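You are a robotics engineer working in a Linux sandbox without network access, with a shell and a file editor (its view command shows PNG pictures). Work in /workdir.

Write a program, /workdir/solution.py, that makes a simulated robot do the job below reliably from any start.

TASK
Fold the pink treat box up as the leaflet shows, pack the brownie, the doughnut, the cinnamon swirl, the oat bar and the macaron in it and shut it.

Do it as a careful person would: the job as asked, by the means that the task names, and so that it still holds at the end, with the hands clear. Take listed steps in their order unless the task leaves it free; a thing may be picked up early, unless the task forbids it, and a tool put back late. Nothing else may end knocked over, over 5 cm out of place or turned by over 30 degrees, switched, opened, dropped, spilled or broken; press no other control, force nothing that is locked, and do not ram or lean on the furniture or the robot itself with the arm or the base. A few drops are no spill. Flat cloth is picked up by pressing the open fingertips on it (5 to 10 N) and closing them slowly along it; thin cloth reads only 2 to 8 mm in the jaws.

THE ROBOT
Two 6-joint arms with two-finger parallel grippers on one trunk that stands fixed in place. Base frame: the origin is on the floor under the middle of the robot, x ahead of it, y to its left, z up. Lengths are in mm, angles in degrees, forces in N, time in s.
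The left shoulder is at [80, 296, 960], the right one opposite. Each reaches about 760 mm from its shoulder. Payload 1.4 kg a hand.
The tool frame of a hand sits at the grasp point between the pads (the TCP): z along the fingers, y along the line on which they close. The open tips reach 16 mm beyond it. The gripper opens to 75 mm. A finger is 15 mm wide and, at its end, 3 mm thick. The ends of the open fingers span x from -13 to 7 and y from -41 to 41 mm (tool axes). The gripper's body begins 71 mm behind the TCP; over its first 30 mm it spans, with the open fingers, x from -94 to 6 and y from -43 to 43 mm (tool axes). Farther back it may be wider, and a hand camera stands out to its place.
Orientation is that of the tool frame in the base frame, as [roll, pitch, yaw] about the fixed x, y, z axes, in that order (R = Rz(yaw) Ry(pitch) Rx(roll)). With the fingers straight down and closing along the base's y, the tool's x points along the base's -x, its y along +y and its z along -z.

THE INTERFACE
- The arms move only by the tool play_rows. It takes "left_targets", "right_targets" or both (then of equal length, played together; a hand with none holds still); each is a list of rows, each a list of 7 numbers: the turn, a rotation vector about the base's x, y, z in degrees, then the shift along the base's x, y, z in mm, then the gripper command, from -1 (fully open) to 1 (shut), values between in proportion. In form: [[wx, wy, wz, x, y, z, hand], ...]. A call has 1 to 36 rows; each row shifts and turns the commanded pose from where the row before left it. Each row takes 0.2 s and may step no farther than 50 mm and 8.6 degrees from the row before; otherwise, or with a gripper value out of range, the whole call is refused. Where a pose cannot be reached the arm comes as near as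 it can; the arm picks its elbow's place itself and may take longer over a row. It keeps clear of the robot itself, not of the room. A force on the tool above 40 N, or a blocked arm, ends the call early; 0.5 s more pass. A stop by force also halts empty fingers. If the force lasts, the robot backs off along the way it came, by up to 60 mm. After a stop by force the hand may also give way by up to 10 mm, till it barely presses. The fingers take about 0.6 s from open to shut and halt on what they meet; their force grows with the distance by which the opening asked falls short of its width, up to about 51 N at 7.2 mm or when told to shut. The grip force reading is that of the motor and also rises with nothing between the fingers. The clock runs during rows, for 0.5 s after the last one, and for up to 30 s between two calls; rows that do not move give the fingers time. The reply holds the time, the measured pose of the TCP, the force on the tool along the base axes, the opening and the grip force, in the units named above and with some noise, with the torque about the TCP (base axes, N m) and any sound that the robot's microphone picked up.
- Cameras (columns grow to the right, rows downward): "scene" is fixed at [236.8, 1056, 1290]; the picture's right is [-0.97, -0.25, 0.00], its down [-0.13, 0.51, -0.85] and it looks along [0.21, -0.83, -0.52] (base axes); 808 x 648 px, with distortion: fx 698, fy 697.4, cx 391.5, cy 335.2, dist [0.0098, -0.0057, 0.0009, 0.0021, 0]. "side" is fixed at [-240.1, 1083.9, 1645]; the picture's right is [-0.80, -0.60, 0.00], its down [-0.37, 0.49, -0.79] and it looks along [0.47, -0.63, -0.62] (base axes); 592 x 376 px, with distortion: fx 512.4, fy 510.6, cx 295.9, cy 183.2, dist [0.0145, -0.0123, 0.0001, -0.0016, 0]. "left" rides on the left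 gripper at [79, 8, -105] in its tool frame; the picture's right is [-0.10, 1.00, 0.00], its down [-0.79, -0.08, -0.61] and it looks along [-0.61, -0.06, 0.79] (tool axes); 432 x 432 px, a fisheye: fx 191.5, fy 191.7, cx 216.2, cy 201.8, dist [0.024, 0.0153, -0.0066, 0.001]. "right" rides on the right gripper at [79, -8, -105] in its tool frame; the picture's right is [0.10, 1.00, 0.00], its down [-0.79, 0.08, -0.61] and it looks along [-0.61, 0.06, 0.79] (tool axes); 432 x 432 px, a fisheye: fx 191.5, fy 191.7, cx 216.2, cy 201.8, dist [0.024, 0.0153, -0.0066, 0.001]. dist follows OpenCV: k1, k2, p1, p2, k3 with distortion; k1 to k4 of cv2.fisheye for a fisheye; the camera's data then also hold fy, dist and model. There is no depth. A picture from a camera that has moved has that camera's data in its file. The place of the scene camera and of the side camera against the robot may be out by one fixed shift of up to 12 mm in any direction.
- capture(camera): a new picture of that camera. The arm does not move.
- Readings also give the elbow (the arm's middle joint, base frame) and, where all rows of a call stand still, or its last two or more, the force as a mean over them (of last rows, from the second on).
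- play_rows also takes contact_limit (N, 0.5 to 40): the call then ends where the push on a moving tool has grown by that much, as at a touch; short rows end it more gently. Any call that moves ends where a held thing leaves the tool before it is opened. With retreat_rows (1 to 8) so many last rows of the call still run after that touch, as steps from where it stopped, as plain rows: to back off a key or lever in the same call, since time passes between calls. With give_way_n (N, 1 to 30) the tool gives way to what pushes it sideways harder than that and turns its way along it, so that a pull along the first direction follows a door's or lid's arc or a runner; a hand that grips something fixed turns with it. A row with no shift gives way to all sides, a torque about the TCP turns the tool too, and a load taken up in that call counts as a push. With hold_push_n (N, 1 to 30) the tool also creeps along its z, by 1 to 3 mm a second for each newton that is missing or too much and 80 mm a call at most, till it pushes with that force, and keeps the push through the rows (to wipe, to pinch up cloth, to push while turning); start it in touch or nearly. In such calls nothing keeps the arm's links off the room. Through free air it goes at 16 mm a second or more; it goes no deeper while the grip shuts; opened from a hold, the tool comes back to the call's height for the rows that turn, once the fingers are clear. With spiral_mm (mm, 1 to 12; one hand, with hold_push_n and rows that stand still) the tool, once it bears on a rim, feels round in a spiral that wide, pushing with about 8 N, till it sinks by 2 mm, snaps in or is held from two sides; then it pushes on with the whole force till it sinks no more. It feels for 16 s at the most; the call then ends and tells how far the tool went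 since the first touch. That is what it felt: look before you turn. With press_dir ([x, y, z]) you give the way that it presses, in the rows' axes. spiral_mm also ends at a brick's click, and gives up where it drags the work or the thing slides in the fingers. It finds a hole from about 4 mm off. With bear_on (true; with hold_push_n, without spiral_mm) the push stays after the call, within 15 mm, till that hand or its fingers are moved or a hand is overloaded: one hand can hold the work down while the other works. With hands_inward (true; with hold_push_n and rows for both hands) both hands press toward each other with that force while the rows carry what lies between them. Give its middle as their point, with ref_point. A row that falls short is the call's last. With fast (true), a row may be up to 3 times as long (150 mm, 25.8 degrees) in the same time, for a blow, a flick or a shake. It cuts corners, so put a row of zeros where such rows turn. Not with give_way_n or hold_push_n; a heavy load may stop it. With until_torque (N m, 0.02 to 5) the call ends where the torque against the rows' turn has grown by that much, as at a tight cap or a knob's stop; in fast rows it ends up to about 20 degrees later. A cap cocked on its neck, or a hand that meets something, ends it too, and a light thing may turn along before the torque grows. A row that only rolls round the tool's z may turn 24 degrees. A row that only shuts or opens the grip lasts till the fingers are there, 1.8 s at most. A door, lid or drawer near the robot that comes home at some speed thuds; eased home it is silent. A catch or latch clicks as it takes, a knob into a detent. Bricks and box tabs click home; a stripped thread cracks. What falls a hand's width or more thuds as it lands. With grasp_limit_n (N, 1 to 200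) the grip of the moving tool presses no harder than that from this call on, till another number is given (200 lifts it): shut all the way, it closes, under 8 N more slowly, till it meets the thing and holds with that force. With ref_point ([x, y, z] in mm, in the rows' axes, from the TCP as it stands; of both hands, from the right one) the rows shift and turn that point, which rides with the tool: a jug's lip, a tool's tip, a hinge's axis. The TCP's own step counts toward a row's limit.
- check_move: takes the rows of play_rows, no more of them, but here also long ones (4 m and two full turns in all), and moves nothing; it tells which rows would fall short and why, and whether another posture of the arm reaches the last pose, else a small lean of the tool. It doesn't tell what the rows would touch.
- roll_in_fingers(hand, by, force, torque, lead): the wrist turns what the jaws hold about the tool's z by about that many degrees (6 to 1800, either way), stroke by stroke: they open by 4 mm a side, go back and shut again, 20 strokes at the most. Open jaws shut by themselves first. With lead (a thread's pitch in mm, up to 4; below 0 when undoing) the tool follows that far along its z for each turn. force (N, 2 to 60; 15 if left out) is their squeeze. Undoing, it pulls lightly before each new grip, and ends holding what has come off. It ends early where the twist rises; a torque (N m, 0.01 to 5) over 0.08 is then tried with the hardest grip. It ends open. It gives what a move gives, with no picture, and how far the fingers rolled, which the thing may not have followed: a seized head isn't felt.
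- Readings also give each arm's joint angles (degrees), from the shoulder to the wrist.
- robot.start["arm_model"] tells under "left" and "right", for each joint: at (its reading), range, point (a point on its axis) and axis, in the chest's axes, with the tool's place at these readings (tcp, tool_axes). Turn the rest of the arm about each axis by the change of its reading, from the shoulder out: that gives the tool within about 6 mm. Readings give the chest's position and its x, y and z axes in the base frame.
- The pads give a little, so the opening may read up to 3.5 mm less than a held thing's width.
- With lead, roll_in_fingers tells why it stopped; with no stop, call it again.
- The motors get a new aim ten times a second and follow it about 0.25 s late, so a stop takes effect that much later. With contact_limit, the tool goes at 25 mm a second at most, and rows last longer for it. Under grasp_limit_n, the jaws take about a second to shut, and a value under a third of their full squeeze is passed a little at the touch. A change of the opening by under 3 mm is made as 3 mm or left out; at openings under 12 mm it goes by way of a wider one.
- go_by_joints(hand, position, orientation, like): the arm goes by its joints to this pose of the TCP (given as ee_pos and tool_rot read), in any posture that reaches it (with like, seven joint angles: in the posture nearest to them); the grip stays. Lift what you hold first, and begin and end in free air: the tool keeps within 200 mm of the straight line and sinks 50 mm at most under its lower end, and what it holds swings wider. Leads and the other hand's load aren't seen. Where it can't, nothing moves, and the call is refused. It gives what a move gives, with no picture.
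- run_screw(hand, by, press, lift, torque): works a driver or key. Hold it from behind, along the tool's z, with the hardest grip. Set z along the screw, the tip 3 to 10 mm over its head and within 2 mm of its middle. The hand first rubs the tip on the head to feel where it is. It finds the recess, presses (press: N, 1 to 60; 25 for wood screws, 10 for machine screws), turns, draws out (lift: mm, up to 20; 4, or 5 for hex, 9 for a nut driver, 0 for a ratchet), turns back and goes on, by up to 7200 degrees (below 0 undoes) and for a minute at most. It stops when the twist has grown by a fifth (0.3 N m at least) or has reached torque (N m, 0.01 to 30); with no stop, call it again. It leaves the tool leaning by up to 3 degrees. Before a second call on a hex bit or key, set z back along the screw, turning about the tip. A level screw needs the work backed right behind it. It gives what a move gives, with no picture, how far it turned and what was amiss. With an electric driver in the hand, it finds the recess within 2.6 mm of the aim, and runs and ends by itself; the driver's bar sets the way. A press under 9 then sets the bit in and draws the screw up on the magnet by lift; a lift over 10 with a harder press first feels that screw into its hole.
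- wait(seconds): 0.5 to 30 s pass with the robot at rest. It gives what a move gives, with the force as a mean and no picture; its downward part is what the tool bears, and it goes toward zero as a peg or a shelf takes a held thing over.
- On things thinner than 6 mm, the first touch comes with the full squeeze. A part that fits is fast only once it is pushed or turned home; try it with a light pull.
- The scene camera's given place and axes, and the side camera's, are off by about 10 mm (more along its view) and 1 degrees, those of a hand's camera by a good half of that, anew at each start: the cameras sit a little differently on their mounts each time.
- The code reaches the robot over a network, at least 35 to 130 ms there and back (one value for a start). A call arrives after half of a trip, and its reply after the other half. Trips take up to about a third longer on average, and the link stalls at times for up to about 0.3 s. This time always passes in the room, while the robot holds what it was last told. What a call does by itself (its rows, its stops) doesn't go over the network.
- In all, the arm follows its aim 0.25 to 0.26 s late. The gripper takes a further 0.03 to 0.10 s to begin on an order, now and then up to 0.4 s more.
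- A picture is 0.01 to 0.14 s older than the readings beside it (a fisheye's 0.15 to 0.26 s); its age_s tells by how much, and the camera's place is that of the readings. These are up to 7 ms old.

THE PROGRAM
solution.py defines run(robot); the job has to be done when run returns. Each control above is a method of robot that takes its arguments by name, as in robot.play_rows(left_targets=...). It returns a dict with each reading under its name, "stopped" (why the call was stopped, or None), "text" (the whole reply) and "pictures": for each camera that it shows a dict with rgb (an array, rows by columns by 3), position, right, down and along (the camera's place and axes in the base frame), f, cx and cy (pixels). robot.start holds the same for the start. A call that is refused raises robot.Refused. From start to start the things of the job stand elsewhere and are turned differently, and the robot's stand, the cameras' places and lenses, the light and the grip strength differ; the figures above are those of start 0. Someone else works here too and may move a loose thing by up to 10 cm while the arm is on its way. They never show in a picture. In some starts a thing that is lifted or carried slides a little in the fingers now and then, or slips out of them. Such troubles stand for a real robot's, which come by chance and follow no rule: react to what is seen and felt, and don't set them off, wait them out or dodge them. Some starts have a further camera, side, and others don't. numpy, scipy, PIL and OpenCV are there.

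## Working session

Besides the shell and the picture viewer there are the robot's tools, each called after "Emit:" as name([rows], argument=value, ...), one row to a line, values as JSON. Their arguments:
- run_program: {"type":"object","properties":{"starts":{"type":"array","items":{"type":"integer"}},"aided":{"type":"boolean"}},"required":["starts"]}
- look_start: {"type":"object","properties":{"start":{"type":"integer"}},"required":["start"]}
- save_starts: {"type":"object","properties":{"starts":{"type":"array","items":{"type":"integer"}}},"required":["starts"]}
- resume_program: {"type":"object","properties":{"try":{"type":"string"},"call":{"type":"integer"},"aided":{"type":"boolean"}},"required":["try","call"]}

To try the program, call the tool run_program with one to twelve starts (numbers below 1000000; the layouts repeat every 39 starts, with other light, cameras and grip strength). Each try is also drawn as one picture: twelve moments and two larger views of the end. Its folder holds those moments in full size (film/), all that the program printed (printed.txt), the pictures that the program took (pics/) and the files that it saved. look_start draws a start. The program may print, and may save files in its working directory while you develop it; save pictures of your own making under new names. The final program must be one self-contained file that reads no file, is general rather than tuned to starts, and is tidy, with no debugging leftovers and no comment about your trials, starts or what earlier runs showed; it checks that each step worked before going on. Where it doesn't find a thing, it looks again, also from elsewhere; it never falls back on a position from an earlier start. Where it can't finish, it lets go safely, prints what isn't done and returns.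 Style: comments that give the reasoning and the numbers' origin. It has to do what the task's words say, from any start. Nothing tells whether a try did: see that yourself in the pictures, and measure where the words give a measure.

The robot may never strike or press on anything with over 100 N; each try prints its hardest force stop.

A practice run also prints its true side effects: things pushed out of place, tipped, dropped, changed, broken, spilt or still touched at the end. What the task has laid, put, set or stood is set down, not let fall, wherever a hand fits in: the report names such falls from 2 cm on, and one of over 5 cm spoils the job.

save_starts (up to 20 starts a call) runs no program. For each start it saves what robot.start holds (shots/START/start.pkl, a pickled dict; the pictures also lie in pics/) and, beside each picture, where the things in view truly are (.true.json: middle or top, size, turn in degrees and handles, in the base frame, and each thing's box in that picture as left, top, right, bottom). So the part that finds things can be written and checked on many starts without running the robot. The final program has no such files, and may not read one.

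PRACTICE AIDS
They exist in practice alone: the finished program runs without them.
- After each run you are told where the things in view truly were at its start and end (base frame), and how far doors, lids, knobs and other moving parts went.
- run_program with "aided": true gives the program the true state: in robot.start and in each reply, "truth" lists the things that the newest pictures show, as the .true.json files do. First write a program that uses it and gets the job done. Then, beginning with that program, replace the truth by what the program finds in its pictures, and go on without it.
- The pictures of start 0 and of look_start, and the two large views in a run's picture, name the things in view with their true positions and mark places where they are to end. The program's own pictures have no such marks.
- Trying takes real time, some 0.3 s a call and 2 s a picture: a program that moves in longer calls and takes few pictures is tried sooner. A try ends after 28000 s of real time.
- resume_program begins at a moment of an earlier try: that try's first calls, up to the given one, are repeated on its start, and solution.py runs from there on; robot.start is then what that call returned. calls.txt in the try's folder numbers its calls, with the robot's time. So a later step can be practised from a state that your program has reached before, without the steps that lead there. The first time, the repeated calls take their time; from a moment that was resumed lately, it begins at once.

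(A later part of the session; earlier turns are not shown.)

```bash
cd /workdir && ls && wc -l src/*.py && cat src/1_geom.py
```

```text
dev
log.txt
out
pics
runs
shots
solution.py
src
src_v1
start0
tools
  203 src/1_geom.py
  274 src/2_blank.py
   84 src/3_calib.py
  171 src/4_arm.py
  118 src/5_box.py
  221 src/6_fold.py
  141 src/7_walls.py
  123 src/8a_treats.py
  200 src/8b_pack.py
   84 src/8c_shut.py
  250 src/9_job.py
 1869 total
"""Fold the pink treat box, pack the five treats in it and shut it.

The blank is modelled as rigid panels on hinges and is followed with the hand cameras, which
also calibrate the arms against it.  Creased card springs back about half way, so each flap is
folded well past its final angle.  Every step is checked by sight, feel or sound and is tried
again where it has not worked.  Units are mm, degrees, N and s throughout.
"""
import itertools
import operator
import re

import cv2
import numpy as np
from scipy.optimize import least_squares
from scipy.spatial.transform import Rotation


class Failed(Exception):
    """A step cannot be completed."""


class Stopped(Exception):
    """A move ended early; the step that made it may begin again."""


# ------------------------------------------------------------------------------- geometry

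EX, EY, EZ = np.eye(3)
TABLE = 740.0                       # height of the table top, as measured by touch


def vec(*a):
    return np.array(a, float)


def sin(deg):
    return np.sin(np.radians(deg))


def cos(deg):
    return np.cos(np.radians(deg))


def polar(deg):
    return vec(cos(deg), sin(deg))


def bearing(v):
    return np.degrees(np.arctan2(v[1], v[0]))


def norm(v):
    return np.linalg.norm(v, axis=-1)


def turn(axis, deg=1.0):
    """Rotation matrix about a unit axis, or of a rotation vector in degrees."""
    return cv2.Rodrigues(np.radians(deg) * np.asarray(axis, float))[0]


def rotvec(R):
    return np.degrees(Rotation.from_matrix(R[:3, :3]).as_rotvec())


def pose(R=np.eye(3), p=(0, 0, 0)):
    T = np.eye(4)
    T[:3, :3], T[:3, 3] = R, p
    return T


def shift(*p):
    return pose(p=p)


def planar(x, y, yaw, z=0.0):
    return pose(turn(EZ, yaw), (x, y, z))


def twist(x):
    """The pose given by a rotation vector and a shift."""
    return pose(turn(x[:3]), x[3:6])


def inv(T):
    return pose(T[:3, :3].T, -T[:3, :3].T @ T[:3, 3])


def apply(T, p):
    return np.asarray(p, float) @ T[:3, :3].T + T[:3, 3]


def yaw_of(T):
    return bearing(T[:3, 0])


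def climb(score, x, steps, levels):
    """Maximise a score that has no derivative: pattern search with halving steps."""
    x, best = np.array(x, float), score(x)
    for level in range(levels):
        for _ in range(12):
            before = best
            for step in np.diag(steps) / 2 ** level:
                for trial in (x + step, x - step):
                    value = score(trial)
                    if value > best:
                        x, best = trial, value
                        break
            if best == before:
                break
    return x, best


# ------------------------------------------------------------------------------- the arms

# Link lengths, mounts and joint ranges are those of robot.start["arm_model"], reduced to a
# closed form: a slewing joint, three joints in an upright plane, a side swing and a roll.
MOUNT = {"left": vec(60, 300, 960), "right": vec(60, -300, 960)}
UPPER_ARM, FOREARM, WRIST, ELBOW_CRANK = 264.0, 252.2, 74.0, 13.76
WRIST_TO_TCP = vec(44, 0, 166.3)
JOINT_MIN, JOINT_MAX = vec(-148, -88, 2, -88, -88, -118), vec(148, 118, 175, 88, 88, 118)
# N mm per degree, from how far the joints give under known forces.
STIFFNESS = np.radians(vec(400, 380, 420, 15, 14.3, 11)) * 1000
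TIP = vec(0, 0, 16)                 # midway between the fingertips, in the tool frame
DOWN = np.diag([-1.0, 1.0, -1.0])   # fingers straight down, closing along y


def forward(side, q):
    """Tool pose at the joint angles q."""
    out, across = vec(*polar(q[0]), 0), vec(*polar(q[0] + 90), 0)

    def link(elevation):
        return cos(elevation) * out + sin(elevation) * EZ

    last = 90 - q[1] - q[2] - q[3]
    wrist = (MOUNT[side] + 20 * out + UPPER_ARM * link(90 - q[1])
             + FOREARM * link(90 + ELBOW_CRANK - q[1] - q[2]) + WRIST * link(last))
    z = cos(q[4]) * link(last) + sin(q[4]) * across
    y = cos(q[4]) * across - sin(q[4]) * link(last)
    R = np.column_stack([link(last - 90), y, z]) @ turn(EZ, q[5])
    return pose(R, wrist + R @ WRIST_TO_TCP)


def solve(side, T):
    """Joint angles for a tool pose, and how many degrees are left to the nearest limit."""
    x, z = T[:3, 0], T[:3, 2]
    wrist = apply(T, -WRIST_TO_TCP) - MOUNT[side]
    slew = bearing(wrist)
    out, across = vec(*polar(slew), 0), vec(*polar(slew + 90), 0)
    swing = np.degrees(np.arcsin(np.clip(z @ across, -1, 1)))
    last = bearing((-z[2], z @ out)) - 90
    span = vec(wrist @ out - 20, wrist[2]) - WRIST * polar(last)
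    bend = (span @ span - UPPER_ARM ** 2 - FOREARM ** 2) / (2 * UPPER_ARM * FOREARM)
    bend = np.degrees(np.arccos(np.clip(bend, -1, 1)))
    lift = 90 - bearing(span) - bearing(vec(UPPER_ARM, 0) + FOREARM * polar(bend))
    elbow = bend + ELBOW_CRANK
    unrolled = sin(last) * out - cos(last) * EZ
    q = vec(slew, lift, elbow, 90 - last - lift - elbow, swing,
            bearing((unrolled @ x, -unrolled @ T[:3, 1])))
    stretch = (UPPER_ARM + FOREARM - norm(span)) / 2        # 2 mm of reach count as a degree
    return q, min((q - JOINT_MIN).min(), (JOINT_MAX - q).min(), stretch)


def joints(side, T):
    return solve(side, T)[0]


def trunk_clearance(side, T):
    """How far the hand is from where check_move stops it: the trunk's beam and the arm's foot."""
    camera = apply(T, (79, 0, -105))
    knuckles = apply(T, [(x, y, -60) for x in (0, -85) for y in (-55, 55)])
    return min(norm(np.maximum(camera[::2] - (158, 832), 0)) - 36,
               norm((camera - MOUNT[side])[:2]) - 95,
               (knuckles[:, 0] - 178 + 0.6 * np.maximum(0, knuckles[:, 2] - 875)).min())


def margin(side, T):
    """Positive where the arm can take the pose."""
    return min(solve(side, T)[1], trunk_clearance(side, T))


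def loaded(side, T, force, point=TIP):
    """The pose to command so that the soft arm, held at T, pushes with that force at a point."""
    q = joints(side, T)
    here = apply(forward(side, q), point)
    levers = np.array([apply(forward(side, q + 0.01 * e), point) - here for e in np.eye(6)])
    return forward(side, q + levers @ force / np.radians(0.01) / STIFFNESS)


def hanging(yaw=0.0, lean=0.0, toward=0.0):
    """Fingers down and turned by yaw, then swung by lean to point toward a bearing."""
    return turn(vec(*polar(toward - 90), 0), lean) @ turn(EZ, yaw) @ DOWN


def tool_at(R, p, point=TIP):
    """The pose with orientation R that has that point of the tool at p."""
    return pose(R, np.asarray(p, float) - R @ point)


def finger_thickness(height):
    """Thickness of a finger at a height over its tip, as the cameras show it."""
    return np.interp(height, [0, 26, 45, 70], [3, 7, 13, 22])
```

```bash
cd /workdir && cat src/4_arm.py src/5_box.py
```

```text
# ------------------------------------------------------------------------- moving the arms

OPEN = 75.0                         # widest opening of the jaws


class Link:
    """The robot, with its newest readings and the sounds heard so far."""

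    def __init__(self, robot):
        self.robot, self.readings, self.sounds = robot, robot.start, ""
        self.food = False                           # whether treats may lie in or over the box
        self.lose_commands()

    def read(self, side):
        turned = Rotation.from_euler("xyz", self.readings[side + "_tool_rot"], degrees=True)
        return pose(turned.as_matrix(), self.readings[side + "_ee_pos"])

    def lose_commands(self):
        """After a stop both arms are commanded to where they are, give or take some millimetres."""
        self.commands, self.adrift = {side: self.read(side) for side in MOUNT}, set(MOUNT)

    def call(self, control, **arguments):
        try:
            reply = getattr(self.robot, control)(**arguments)
        except self.robot.Refused as refusal:
            raise Stopped(str(refusal)) from refusal
        if "left_ee_pos" in reply:
            self.readings = reply
        self.sounds += str(reply.get("heard", ""))
        return reply

    def capture(self, camera):
        return View(self.call("capture", camera=camera)["pictures"][camera], self.food)

    def wait(self, seconds):
        self.call("wait", seconds=seconds)


class Arm:
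    """One arm, moved in true poses by way of its calibration."""

    def __init__(self, link, side):
        self.link, self.side, self.calibration = link, side, Calibration(side)
        self.target, self.opening = self.now, self.gap

    def reading(self, name):
        return self.link.readings[f"{self.side}_{name}"]

    @property
    def read(self):
        return self.link.read(self.side)

    @property
    def now(self):
        return self.calibration.true(self.read)

    @property
    def gap(self):
        return self.reading("finger_gap")

    @property
    def pressing(self):
        """How hard the hand presses down."""
        return self.reading("ft_force")[2]

    def trim(self, asked, wanted):
        """The next push to ask for: near the trunk the arm is up to twice as stiff as reckoned."""
        return np.clip(asked + np.clip(0.6 * (wanted - self.pressing), -8, 9), -6, wanted + 7)

    def view(self):
        view = self.link.capture(self.side)
        view.pose = self.calibration.camera(self.read, view.pose)
        return view

    def rows_to(self, target, opening, pace, twirl):
        """The rows that take the commanded pose to a true pose."""
        def remaining():
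            return np.r_[rotvec(goal @ inv(command)), (goal - command)[:3, 3]]

        self.target, self.opening = target, opening
        command, goal = self.link.commands[self.side], self.calibration.read(target)
        count = max(1, norm(remaining()[:3]) / twirl, norm(remaining()[3:]) / pace)
        for left in range(int(np.ceil(count)), 0, -1):
            row = np.round(remaining() / left, 1)           # as the robot rounds them
            command[:] = pose(turn(row[:3]) @ command[:3, :3], command[:3, 3] + row[3:])
            yield np.r_[row, np.clip(1 - 2 * opening / OPEN, -1, 1)].tolist()

    def follow(self, way, pace=25.0, twirl=7.0, squeeze=None):
        """Go through (pose, opening) pairs, by at most pace mm and twirl degrees a row."""
        legs, rows = zip(*[(leg, row) for leg, stop in enumerate(way)
                           for row in self.rows_to(*stop, pace, twirl)])
        limit = {"grasp_limit_n": squeeze} if squeeze else {}
        for i in range(0, len(rows), 36):
            reply = self.link.call("play_rows", **{self.side + "_targets": list(rows[i:i + 36])},
                                   **limit)
            why = reply["stopped"] or next((reply[k] for k in reply if "out of reach" in k), None)
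            if why:
                self.link.lose_commands()
                # Card that yields in the jaws counts as lost; check_grip tells whether it is.
                eased = re.search(r"row (\d+).*held thing left", why)
                if not eased or self.link.food:
                    raise Stopped(f"{self.side} arm: {why}")
                return self.follow(way[legs[:i + int(eased[1])][-1]:], pace, twirl)

    def move(self, target, opening=None, rows=1, **options):
        """Go to a pose, and stay there for the rest of the rows."""
        self.follow([(target, self.opening if opening is None else opening)] * rows, **options)

    def check_grip(self, what, least, most):
        """Wait until the jaws have come to rest, and see that they hold something that thick."""
        for _ in range(6):
            before = self.gap
            self.move(self.target)
            if abs(self.gap - before) < 0.4:
                break
        if not least < self.gap < most:
            raise Stopped(f"the {what} is not between the fingers")

    def above(self, T, height):
        """The pose with the tips over T's at that height, as upright as the reach allows."""
        tips = np.maximum(apply(T, TIP), (-np.inf, -np.inf, TABLE + height))
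        upright = Rotation.align_vectors([-EZ], [T[:3, 2]])[0].as_matrix() @ T[:3, :3]
        outward = bearing(tips - MOUNT[self.side])
        options = [tool_at(hanging(yaw, lean, outward) @ DOWN @ upright, tips)
                   for lean in range(0, 61, 5) for yaw in (0, -8, 8, -16, 16, -30, 30)]
        return max(options, key=lambda option: min(9, margin(self.side, option)))

    def travel(self, target, opening, height=80, pace=45, squeeze=200):
        """Up to a height over the table, across and down to the target."""
        stations = [self.now, self.above(self.now, height), self.above(target, height), target]
        way = []
        for leg, (a, b) in enumerate(zip(stations, stations[1:])):
            # Turning joint by joint never crosses a limit; the tips are kept on their line.
            qa, qb = joints(self.side, a), joints(self.side, b)
            for k in np.linspace(0, 1, int(np.abs(qb - qa).max() / 7.5) + 2)[1:]:
                T = forward(self.side, qa + k * (qb - qa))
                off = apply((1 - k) * a + k * b - T, TIP)
                T = shift(*(np.maximum(off, 0) * EZ if leg == 1 else off)) @ T
                T = shift(np.clip(6 - trunk_clearance(self.side, T), 0, 40) * (k < 1), 0, 0) @ T
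                way.append((T, opening if leg else self.opening))
        self.follow(way, pace, 8.3, squeeze)

    def park(self):
        """Out of the way of the other arm and of the cameras."""
        rest = vec(320, 440, 950) if self.side == "left" else vec(300, -400, 930)
        if norm(apply(self.now, TIP) - rest) > 30:
            self.travel(tool_at(hanging(), rest), OPEN, 150)

    def anchor(self):
        """In free air, make the commanded pose known again: rows only ever add to it."""
        if self.side in self.link.adrift:
            here = self.read
            self.link.call("go_by_joints", hand=self.side, position=self.reading("ee_pos"),
                           orientation=self.reading("tool_rot"), like=self.reading("joint angles"))
            self.link.commands[self.side] = here
            self.link.adrift.remove(self.side)

    def withdraw(self):
        """Let go, back out along the fingers and move away from the other hand."""
        aside = shift(0, np.sign(MOUNT[self.side][1] - self.now[1, 3]) * 70, 0)
        for _ in range(3):
            try:
                if apply(self.now, TIP)[2] < TABLE + 110:
                    self.move(self.now @ shift(0, 0, -4), OPEN * (self.gap > 1), rows=3, squeeze=200)
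                    self.move(shift(0, 0, 25) @ self.now @ shift(0, 0, -45), pace=12)
                self.move(self.above(aside @ self.now, 130))
                return self.anchor()
            except Stopped:
                continue



# ----------------------------------------------------------------- keeping track of the box

class Box:
    """What is known of the box: where it stands and how far its hinges are bent."""

    def __init__(self, link, place):
        self.link, self.pose, self.angles = link, place, dict(FLAT)
        self.ranges, self.cameras = {}, {}

    def expect(self, hinges):
        """Tell what a move should have left hinges at, and their bounds: {name: (at, low, high)}."""
        self.angles.update({name: hinge[0] for name, hinge in hinges.items()})
        self.ranges = {name: hinge[1:] for name, hinge in hinges.items()}

    def check(self, name, least):
        if self.angles[name] < least:
            raise Stopped(f"the {name} stands at only {self.angles[name]:.0f} degrees")
        self.ranges = {}

    @property
    def place(self):
        return vec(*self.pose[:2, 3], yaw_of(self.pose))

    def register(self, camera):
        """Correct a fixed camera's pose by the flat blank, which the left hand has measured."""
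        view = self.link.capture(camera)
        near = fit_area([view], self.pose, FLAT, {})[0]
        seen = view.fit_outline(near, FLAT, (1, 1, 1, 15, 15, 15), {}, (8, 5, 3, 3))[0]
        view.pose = self.cameras[camera] = self.pose @ inv(seen) @ view.pose
        return view

    def fixed_views(self):
        views = [self.link.capture(camera) for camera in self.cameras]
        for view, T in zip(views, self.cameras.values()):
            view.pose = T
        return views

    def search(self):
        """Find the box anew with the fixed cameras."""
        views = self.fixed_views()
        fits = [fit_area(views, self.pose @ planar(0, 0, yaw), self.angles, self.ranges)
                for yaw in (0, -35, 35)]
        self.pose, self.angles, _ = max(fits, key=lambda fit: fit[2])

    def look(self, arm):
        """Measure the box from a hand.  Gives how far it has moved at the fingertips."""
        view, tips = arm.view(), apply(arm.now, TIP)
        before = apply(inv(self.pose), tips)
        for last in (False, True):
            seen, angles, count = view.track(self.pose, self.angles, self.ranges)
            if view.agreement(seen, angles) > 0.85:
                break
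            if last:
                raise Stopped("the box does not look as it should")
            self.search()
        local = apply(inv(seen), tips)
        moved = norm((local - before)[:2])
        if count > 50 or moved > 12:                # a view with few edges can only confirm
            # The box stands level; what tilt the fit has is taken out about the fingertips.
            self.pose = planar(*tips[:2], yaw_of(seen), TABLE) @ shift(*-local[:2], 0)
        self.angles = angles
        return moved

    def approach(self, arm, target, opening, height=80):
        """Go to target(), a pose near the box, looking on the way: it may have been moved."""
        for _ in range(3):
            if margin(arm.side, target()) < -6:
                raise Stopped("the box is out of reach")
            arm.travel(arm.above(target(), height), opening, height)
            arm.anchor()
            if self.look(arm) < 25:
                arm.travel(target(), opening, height)
                if self.look(arm) < 12:
                    return
        raise Stopped("the box does not stay in its place")


class Room:
    """Where on the table the box may go."""

    CELL = 5

    def __init__(self, views, blank):
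        grids = [top_view(view, np.maximum(view.table, view.pink * view.silhouette(blank, FLAT)),
                          TABLE, self.CELL) for view in views]
        _, x, y = grids[0]
        free = np.uint8(np.max([grid[0] for grid in grids], axis=0) > 0.5)
        free = cv2.morphologyEx(free, cv2.MORPH_CLOSE, np.ones((5, 5)))
        self.corner, self.edge = vec(x[0, 0], y[0, 0]), x[0, np.argmax(free.mean(axis=0) > 0.25)]
        free[x < self.edge + 10] = 1                # card may stand out over the near edge
        self.clearance = self.CELL * (cv2.distanceTransform(free, cv2.DIST_L2, 3)
                                      - cv2.distanceTransform(1 - free, cv2.DIST_L2, 3))

    def crowding(self, places, angles):
        """For each (x, y, yaw) of the box, by how much it falls short of 20 mm of clearance."""
        outline = np.concatenate([apply(T, CORNERS[n]) for n, T in panel_poses(angles).items()])
        points = np.array([apply(planar(*place), outline)[:, :2] for place in places])
        return (20 - sample(self.clearance, (points - self.corner) / self.CELL).min(axis=1)).clip(0)

    def place(self, angles, least_y):
        """A free (x, y, yaw) at which the left arm reaches all hinges, near the right arm."""
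        # Between x = 370 and 405 both the near and the far flaps are within reach; the whole
        # base has to be on the table.
        places = np.array(list(itertools.product(
            np.maximum(np.arange(370, 406, 5), self.edge + 100), np.arange(least_y, 340, 10),
            (0, -5, 5, -10, 10))))
        cost = np.abs(places - (385, least_y, 0)) @ (0.2, 0.15, 0.5)
        return places[np.argmin(cost + self.crowding(places, angles))]

    def route(self, start, goal, angles):
        """Places from start to goal, bowed aside as far as is needed to miss the other things."""
        k = np.linspace(0, 1, 13)[:, None]
        routes = {(x, y, 0): start + k * (goal - start) + 4 * k * (1 - k) * (x, y, 0)
                  for x in (0, -20, 20) for y in (0, -20, 20, 40, 60)}
        return routes[min(routes, key=lambda bow: norm(bow) / 10
                          + norm(self.crowding(routes[bow], angles)))]
```

```bash
cd /workdir && cat src/6_fold.py src/7_walls.py
```

```text
# ------------------------------------------------------------------------- folding a flap

PAD = vec(-3, 0, 16)                # the middle of the fingers' ends, which span x = -13 to 7
ONE_LAYER = (1.2, 5)                # bounds of the opening with card in the jaws; it reads 2.4


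class Hinge:
    """Poses for one arm in the upright plane across a hinge of the box.

    u runs outward from the hinge and z up from the table.  The jaws close along u.  lean swings
    the fingers outward in that plane; cant swings them sideways, which only serves the reach.
    The hand's way round and its cant are chosen so that the given (lean, u, z) are in reach."""

    def __init__(self, box, arm, point, leaves, needed, cants=(0,)):
        self.box, self.arm, self.frame = box, arm, planar(*point, leaves)

        def ease(choice):
            self.way_round, self.cant = choice
            return min(8, *(margin(arm.side, self.at(*n)) for n in needed)) - abs(self.cant) / 10

        self.ease = ease(max(itertools.product((1, -1), cants), key=ease))

    def inner(self, gap):
        """The tip of the finger on the box's side, in the tool frame."""
        return TIP + EY * self.way_round * (gap / 2 + 1)

    def outer(self, gap):
        return TIP - EY * self.way_round * gap / 2

    def at(self, lean, u, z, point=TIP, press=0.0, pull=0.0):
        """The pose with that point of the tool at (u, z), pressing down and pulling inward."""
        R = turn(EY, -lean) @ turn(EX, self.cant) @ hanging(90 * self.way_round)
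        frame = self.box.pose @ self.frame
        # The links bend by 0.2 mm per newton, which the joints do not show.
        T = frame @ tool_at(R, (u, 0, z - 0.2 * press), point)
        force = frame[:3, :3] @ (-pull, 0, -press)
        return loaded(self.arm.side, T, force, point) if press or pull else T

    def where(self, point):
        """(u, z) of a point of the tool."""
        return apply(inv(self.box.pose @ self.frame) @ self.arm.now, point)[::2]

    def approach(self, lean, u, z, point, opening, height=80):
        self.box.approach(self.arm, lambda: self.at(lean, u, z, point), opening, height)


class Flap(Hinge):
    """A panel that lies on the table, and the hand that folds it up."""

    # Where on its hinge each flap is worked, and how wide it is there.
    SPOTS = {"right side": (96.5, 0, 53.5), "left side": (-96.5, 0, 53.5),
             "inner wall": (-20, -139, 51.5), "flap": (0, 280, 44),
             "right wing": (92, 215, 45), "left wing": (-92, 215, 45)}

    def __init__(self, box, arm, name):
        self.name, (*point, self.width) = name, self.SPOTS[name]
        super().__init__(box, arm, point, PANELS[name][2],
                         [(-6, 25, 25), (46, 15, 22), (47, -25, 25), (0, 0, 45)])

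    @property
    def angle(self):
        return self.box.angles[self.name]

    def expect(self, angle, low, high):
        self.box.expect({self.name: (angle, low, high)})

    def stroke(self, top, squeeze, height):
        """Bend the flap up by about top degrees; tells whether its edge was held to the end.

        One fingertip pins the card just inside the hinge, the other pad bites on the flap's cut
        edge, and the hand rolls over the pinning tip."""
        arm, width, gap = self.arm, self.width, self.width + 10
        outer = self.outer(gap)
        self.approach(-6, width + 5, 25, outer, gap, height)
        arm.follow([(self.at(-6, width + u, z, outer), gap)
                    for u, z in ((5, 4), (5, -0.7), (-6, -0.7))], pace=6)
        # That has nudged the blank along, so its edge is now known to lie at the fingertip.
        nudged = shift(min(0, self.where(outer)[0] - width + 0.5), 0, 0)
        self.box.pose = self.box.pose @ self.frame @ nudged @ inv(self.frame)
        press = 3
        for _ in range(3):
            press = arm.trim(press, 27)
            arm.move(self.at(-3.5, width - 1, 0, outer, press, 6), pace=6)
        u = self.where(self.inner(gap))[0]
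        arm.move(self.at(-2.5, u + 3, CARD, self.inner(gap - 3), press, 6), gap - 25, rows=3,
                 twirl=2, squeeze=squeeze)
        pin = self.inner(arm.gap)
        u = self.where(pin)[0]
        for leans in np.array_split(np.arange(0, top + 1, 2.3), top // 15):
            press = arm.trim(press, 26 if leans[0] < 30 else 19)
            arm.follow([(self.at(lean, u, CARD, pin, press, 6), gap - 25) for lean in leans],
                       twirl=5)
        held, gap = arm.reading("gripper_force") > 6, arm.gap
        u, z = self.where(self.inner(gap))
        z = max(CARD, z)
        arm.follow([(self.at(top, u, z, self.inner(gap), 4), gap + 3)]
                   + [(self.at(top, u - back, z + up, self.inner(gap + wider), press), gap + wider)
                      for wider, back, up, press in ((8, 0, 0, 2), (14, 0, 1, 0), (20, 3, 5, 0),
                                                     (20, 5, 12, 0))], pace=12)
        return held

    def lift(self):
        """Raise the flap's edge far enough for a finger to get behind it."""
        self.expect(self.angle, 0, 40)
        height = 80
        for _ in range(6):
            fresh = self.angle < 5          # an unbroken crease lets the edge slip early anyway
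            try:
                held = self.stroke(*((32, 15) if fresh else (46, 20)), height)
                height = 30
            except Stopped as why:
                if "force" not in str(why):
                    raise
                self.arm.withdraw()
                held, height = False, 80
            self.expect(27 if held and not fresh else 12, 5, 40)
            self.box.look(self.arm)
            if self.angle > (16 if held and not fresh else 22):
                return
        raise Stopped(f"the {self.name} does not come up")

    def pinch(self):
        """Shut the jaws on the raised flap while rising, which levers it upright."""
        arm, width, angle = self.arm, self.width, self.angle
        edge_u, edge_z = width * polar(angle) + (0, CARD / 2)
        depth = min(24, edge_z - 5)                 # how far up the outer pad the edge lies
        gap, z = max(30, edge_u + 14), edge_z - depth
        self.approach(0, edge_u + 7, edge_z + 2 if angle < 40 else width + 12, self.outer(gap), gap,
                      25 if angle < 40 else 80)
        self.expect(max(angle, 45), 0, 95)
        arm.move(self.at(0, edge_u + 7, z, self.outer(gap)))
        angles = np.arange(angle, 91)
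        spans = (depth * cos(angles) + CARD) / sin(angles)  # the jaws' opening at each angle
        way = []
        for span in np.r_[np.arange(spans[0], 6, -4), CARD]:
            a = np.interp(-span, -spans, angles)
            # At first the hinge is pressed on the table, whose friction helps the edge to bite.
            u, z = width * polar(a) + (CARD / 2, np.interp(a, (35, 65), (-1.5, 2.5)) - depth)
            way += [(self.at(0, u, z, self.outer(span)), span - 4 if span > 15 else 0)] * 2
        arm.follow(way[:1] * 2, pace=4, squeeze=25)
        arm.follow(way, pace=8)
        arm.check_grip(self.name, *ONE_LAYER)

    def overfold(self, top, seconds):
        """Turn the held flap about its hinge to top degrees, let the crease set, and let go."""
        arm, hinge = self.arm, TIP + EZ * (self.where(TIP)[1] - CARD)
        u = self.where(hinge)[0]
        arm.follow([(self.at(lean, u, CARD / 2, hinge), 0) for lean in np.linspace(0, top - 90, 9)])
        arm.check_grip(self.name, *ONE_LAYER)
        if seconds:
            arm.link.wait(seconds)
        arm.follow([(self.at(lean, u, 2, hinge), 0) for lean in np.linspace(top - 90, -3, 8)]
                   + [(self.at(-3, u, z, hinge), 40) for z in (2, 2, 45)], twirl=8.3, squeeze=200)
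        # A crease keeps 0.51 of its greatest angle, and 0.59 if that was held for 6 s.
        self.expect(top * (0.51 + 0.033 * seconds ** 0.5), 20, 95)
        self.box.look(arm)

    def fold(self, top, seconds):
        if self.angle < 18:
            self.lift()
        self.pinch()
        self.overfold(top, seconds)

    def flatten(self, top):
        """Press the standing flap far over: one finger pins its parent, the other one pushes."""
        arm, width, start, press = self.arm, self.width, self.angle, 16
        pin = self.inner(OPEN)
        self.approach(0, -42, width + 15, pin, OPEN, width + 15)
        arm.follow([(self.at(1, -42, 8, pin), OPEN)]
                   + [(self.at(2, -42, CARD, pin, k * press), OPEN) for k in (0, 0.4, 0.7, 1)],
                   pace=12)
        u = self.where(pin)[0]

        def pushing(angle):
            touch = 22 * polar(angle) + CARD / 2 * polar(angle - 90) - (u, CARD / 2)
            edge = touch + (width - 22) * polar(angle)
            lean = bearing(touch) * np.clip(0.1 + (angle - start) / 40, 0.1, 1)
            gap = min(OPEN, touch @ polar(lean) - 2, edge @ polar(lean) - 2)
            return loaded(arm.side, self.at(lean, u, CARD, self.inner(gap), press),
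                          EZ * min(0, 7 * cos(angle)), self.outer(gap)), gap

        self.expect(90, 50, 110)
        arm.follow([pushing(angle) for angle in np.linspace(start, top, 28)], squeeze=18)
        arm.link.wait(6)
        arm.follow([pushing(angle) for angle in np.linspace(top, start, 16)]
                   + [(self.at(2, u, CARD, pin, k * press), OPEN) for k in (0.6, 0.3, 0)]
                   + [(self.at(0, u, width + 25, pin), OPEN)])
        self.box.look(arm)


def fold_ear(box, arm, name):
    """Take an ear by its upper edge and swing it far in, pressing the box down meanwhile."""
    side, (sx, sy) = PANELS[name][0], np.sign(PANELS[name][1])
    top = 155                                       # springs back to about 85

    def grip(angle, way_round, up=0.0, wall=84.0):
        along, inward = way_round * EY, -sx * EX
        R = np.column_stack([along, np.cross(inward, along), inward])
        # The fingers widen toward their -x, and have to miss the side wall at the end.
        spot = (sx * (124.5 + up), sy * (126.7 if way_round == sy else 115.7), CARD / 2)
        ear = panel_poses({**FLAT, side: 84, name: angle})[name]
        return box.pose @ shift(sx * 40 * (cos(wall) - cos(84)), 0, 0) @ ear @ tool_at(R, spot, PAD)

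    def pressed(angle):
        return loaded(arm.side, grip(angle, way), -EZ * np.interp(angle, (20, 90), (7, 10)), 0 * EZ)

    way = max((1, -1), key=lambda w: min(margin(arm.side, grip(angle, w))
                                         for angle in np.linspace(0, top, 12)))
    box.approach(arm, lambda: grip(box.angles[name], way, 40, box.angles[side]), 40)
    start = box.angles[name]
    arm.follow([(grip(start, way, 0, box.angles[side]), 40), (grip(start, way), 0)], squeeze=30)
    arm.check_grip(name, *ONE_LAYER)
    box.expect({name: (85, 0, 95), side: (box.angles[side], 65, 90)})
    arm.follow([(pressed(angle), 0) for angle in np.linspace(start, top, 21)], twirl=8.3)
    arm.check_grip(name, *ONE_LAYER)
    arm.link.wait(3)
    arm.follow([(grip(angle, way), 0) for angle in np.linspace(top, 88, 9)]
               + [(grip(88, way, up), 30) for up in (0, 0, 55)], twirl=8.3, squeeze=200)
    box.look(arm)


# ---------------------------------------------------------------- the front and back walls

CANTS = (0, 5, 10, 15, 20, 25, 30, 35)
THREE_LAYERS = (6, 12)              # the double wall with an ear in it reads 8.2 mm in the jaws


def pin_base(box, arm):
    """Hold the box down in the middle of its base, with the hand leaning toward the lid."""
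    def spot(z):
        return box.pose @ tool_at(hanging(0, 25, -90), (5, 15, z))

    box.approach(arm, lambda: spot(60), 0, 115)
    arm.follow([(spot(8), 0)] + [(loaded(arm.side, spot(CARD - 0.2 * press), -press * EZ), 0)
                                 for press in np.linspace(0, 18, 5)], pace=12)


def on_inner_wall(front, inner, r=38):
    """(u, z) of a point r along the inner wall, from the two walls' angles to the table."""
    return 60 * polar(front) + r * polar(inner) + (0, CARD / 2)


def raise_front_wall(box, arm):
    """Reach under the inner wall's raised edge and swing the front wall up."""
    hinge = Hinge(box, arm, (-10, -79), -90, [(-15, 122, 7), (-35, -20, 90)], CANTS)
    tip = hinge.inner(0) - 3 * EX
    low = 6 + 10 * sin(hinge.cant)
    hinge.approach(-15, 122, 45, tip, 0)
    box.expect({"front wall": (48, 0, 70), "inner wall": (25, 0, 60)})
    arm.follow([(hinge.at(*spot, tip), 0) for spot in
                ((-15, 121, low), (-30, 101, low), (-35, 92, 22), (-35, 68, 32))], pace=10)
    arc = [r * polar(a) for a, r in ((35, 74), (45, 74), (55, 75), (65, 82), (75, 88), (85, 91),
                                     (95, 91), (105, 88), (112, 85))]
    arm.follow([(hinge.at(-35, *p, tip), 0) for p in arc])
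    arm.link.wait(3)
    back = [on_inner_wall(*angles) for angles in ((80, 128), (65, 104), (50, 80), (35, 50))]
    arm.follow([(hinge.at(-35, *p, tip), 0) for p in back + [(95, 75)]], pace=15)
    box.look(arm)


def roll_inner_wall(hinge):
    """Push the inner wall up, over the ears and down, and pinch it against the front wall."""
    box, arm = hinge.box, hinge.arm
    front, bend = box.angles["front wall"], box.angles["wall top"] + box.angles["inner wall"]

    def pushing(lean, front, inner, gap, force):
        """The inner fingertip pushing square on the inner wall."""
        return hinge.at(lean, *on_inner_wall(front, inner), hinge.inner(gap), -force * cos(inner),
                        force * sin(inner)), gap

    if bend < 70:
        hinge.approach(-35, *(on_inner_wall(front, front + bend) + 22 * polar(front + bend - 90)),
                       hinge.inner(0), 0, 115)
        # The creases are alike, so the inner wall bends about half as far as the front wall.  The
        # jaws open on the way, so that the outer finger comes down outside.
        way = [pushing(lean, f, f + max(bend, b), gap, force) for lean, f, b, gap, force in (
            (-35, front, 0, 0, 0), (-35, 60, 35, 0, 1), (-35, 70, 40, 0, 1.5), (-30, 80, 50, 0, 2),
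            (-20, 87, 63, 20, 2), (-10, 88, 84, 60, 4), (0, 88, 102, 70, 6)) if f >= front]
    else:
        # Rolled once before, it lies too flat for that: the outer finger raises the front wall.
        outer = hinge.outer(41)
        hinge.approach(-40, *(48 * polar(front) + (22, 0)), outer, 41, 115)
        way = [(hinge.at(lean, *(48 * polar(f) + (2, 0)), outer), 41)
               for lean, f in ((-40, front), (-40, 70), (-30, 82), (-15, 90))]
        way.append(pushing(0, 90, 200, 41, 6))
    # What the walls spring back to if they have to be let go.
    box.expect({"front wall": (51, 25, 92), "wall top": (28, 5, 40), "inner wall": (74, 15, 95)})
    arm.follow(way, pace=6, twirl=4)
    for _ in range(12):                             # the creases yield slowly
        u, z = hinge.where(hinge.inner(arm.gap))
        inner = 180 + bearing((-u - 2, 60 - z))
        if inner > 242:
            break
        u, z = (-2, 60) + 38 * polar(inner + 2)
        gap = min(70, 25 - u)
        force = (box.pose @ hinge.frame)[:3, :3] @ (-8 * sin(inner), 0, 20 * cos(inner))
        arm.move(loaded(arm.side, hinge.at(0, u, z, hinge.inner(gap)), force, hinge.inner(gap)),
                 gap, rows=10, pace=6, twirl=4)
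    if inner < 235:
        raise Stopped("the inner wall does not go down")
    for z, gap in ((22, 28), (17, 18), (17, 8), (17, 0)):
        arm.move(hinge.at(0, min(-3, 3 - gap / 2), z), gap, rows=6, pace=6, twirl=4)
    arm.check_grip("double wall", *THREE_LAYERS)
    # Enough to keep the tabs over their slots against the creases' 9 N, and no more.
    arm.move(hinge.at(0, -3, 19), rows=3, squeeze=16)


def let_front_wall_go(hinge):
    """Leave along the inner wall's arc, since it springs open unless its tabs are in."""
    hinge.arm.follow([(hinge.at(0, *spot, hinge.inner(gap)), gap) for *spot, gap in (
        (-13, 22, 20), (-20, 26, 36), (-30, 35, 60), (-38, 55, OPEN), (-32, 75, OPEN),
        (-20, 95, OPEN), (-10, 125, OPEN))], pace=12, squeeze=200)


def press_wall_top(box, arm, x, y, holder=None):
    """Press the rolled front wall down, so that its tabs go into the slots of the base.

    The hand that holds it, at the hinge holder, helps.  Tells whether the fingers stayed on top."""
    def spot(z, lean):
        return box.pose @ tool_at(turn(EY, lean[0]) @ hanging(-90, lean[1], -90), (x, y, z), PAD)

    def pressing(press):
        return loaded(arm.side, spot(60 - press / 4, lean), -press * EZ, PAD), 0

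    # Away from the other hand as far as it can, and else upright.
    lean = max(itertools.product(np.linspace(x / 5, 0, 4), (0, 6, 12, 18)),
               key=lambda lean: min(5, margin(arm.side, spot(78, lean))))
    box.approach(arm, lambda: spot(78, lean), 0, 85)
    press = 20
    arm.follow([pressing(p) for p in np.linspace(0, press, 14)], pace=8)
    for helping in (5, 10, 15, 18, 18):
        on_top = apply(arm.now, PAD)[2] > TABLE + 45
        if on_top:
            press = arm.trim(press, 31)             # the tabs go home at about 29 N
            arm.follow([pressing(press)] * 6, pace=3, twirl=1)
            if holder:
                holder.arm.move(holder.at(0, -3, 19, press=helping), rows=3, pace=4, twirl=2)
    if holder:
        holder.arm.move(holder.at(0, *holder.where(TIP), press=3), pace=6, twirl=3)
    arm.follow([pressing(press / 2), pressing(0)] * int(on_top) + [(spot(85, lean), 0)], pace=10)
    return on_top


def crease_back_wall(box, arm):
    """Tip the box up by its front wall: the table holds the lid, so the back wall's hinge bends."""
    top = 72

    def held(angle, height=14):
        return angle, *(154.7 * polar(angle) + (height - CARD / 2) * polar(angle + 90)
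                        + (0, CARD / 2))

    hinge = Hinge(box, arm, (-55, 79), -90, [held(a) for a in np.linspace(0, top, 7)], CANTS)
    hinge.approach(*held(0, 75), TIP, 35, 85)
    arm.follow([(hinge.at(*held(0)), gap) for gap in (35, 0)], squeeze=40)
    arm.check_grip("front wall", *THREE_LAYERS)
    arm.follow([(hinge.at(*held(angle)), 0) for angle in np.linspace(0, top, 17)])
    arm.link.wait(4)
    arm.follow([(hinge.at(*held(angle)), 0) for angle in np.linspace(top, 0, 15)]
               + [(hinge.at(*held(0, height)), 35) for height in (14, 14, 14, 85)])
    box.angles["back wall"] = 28
```

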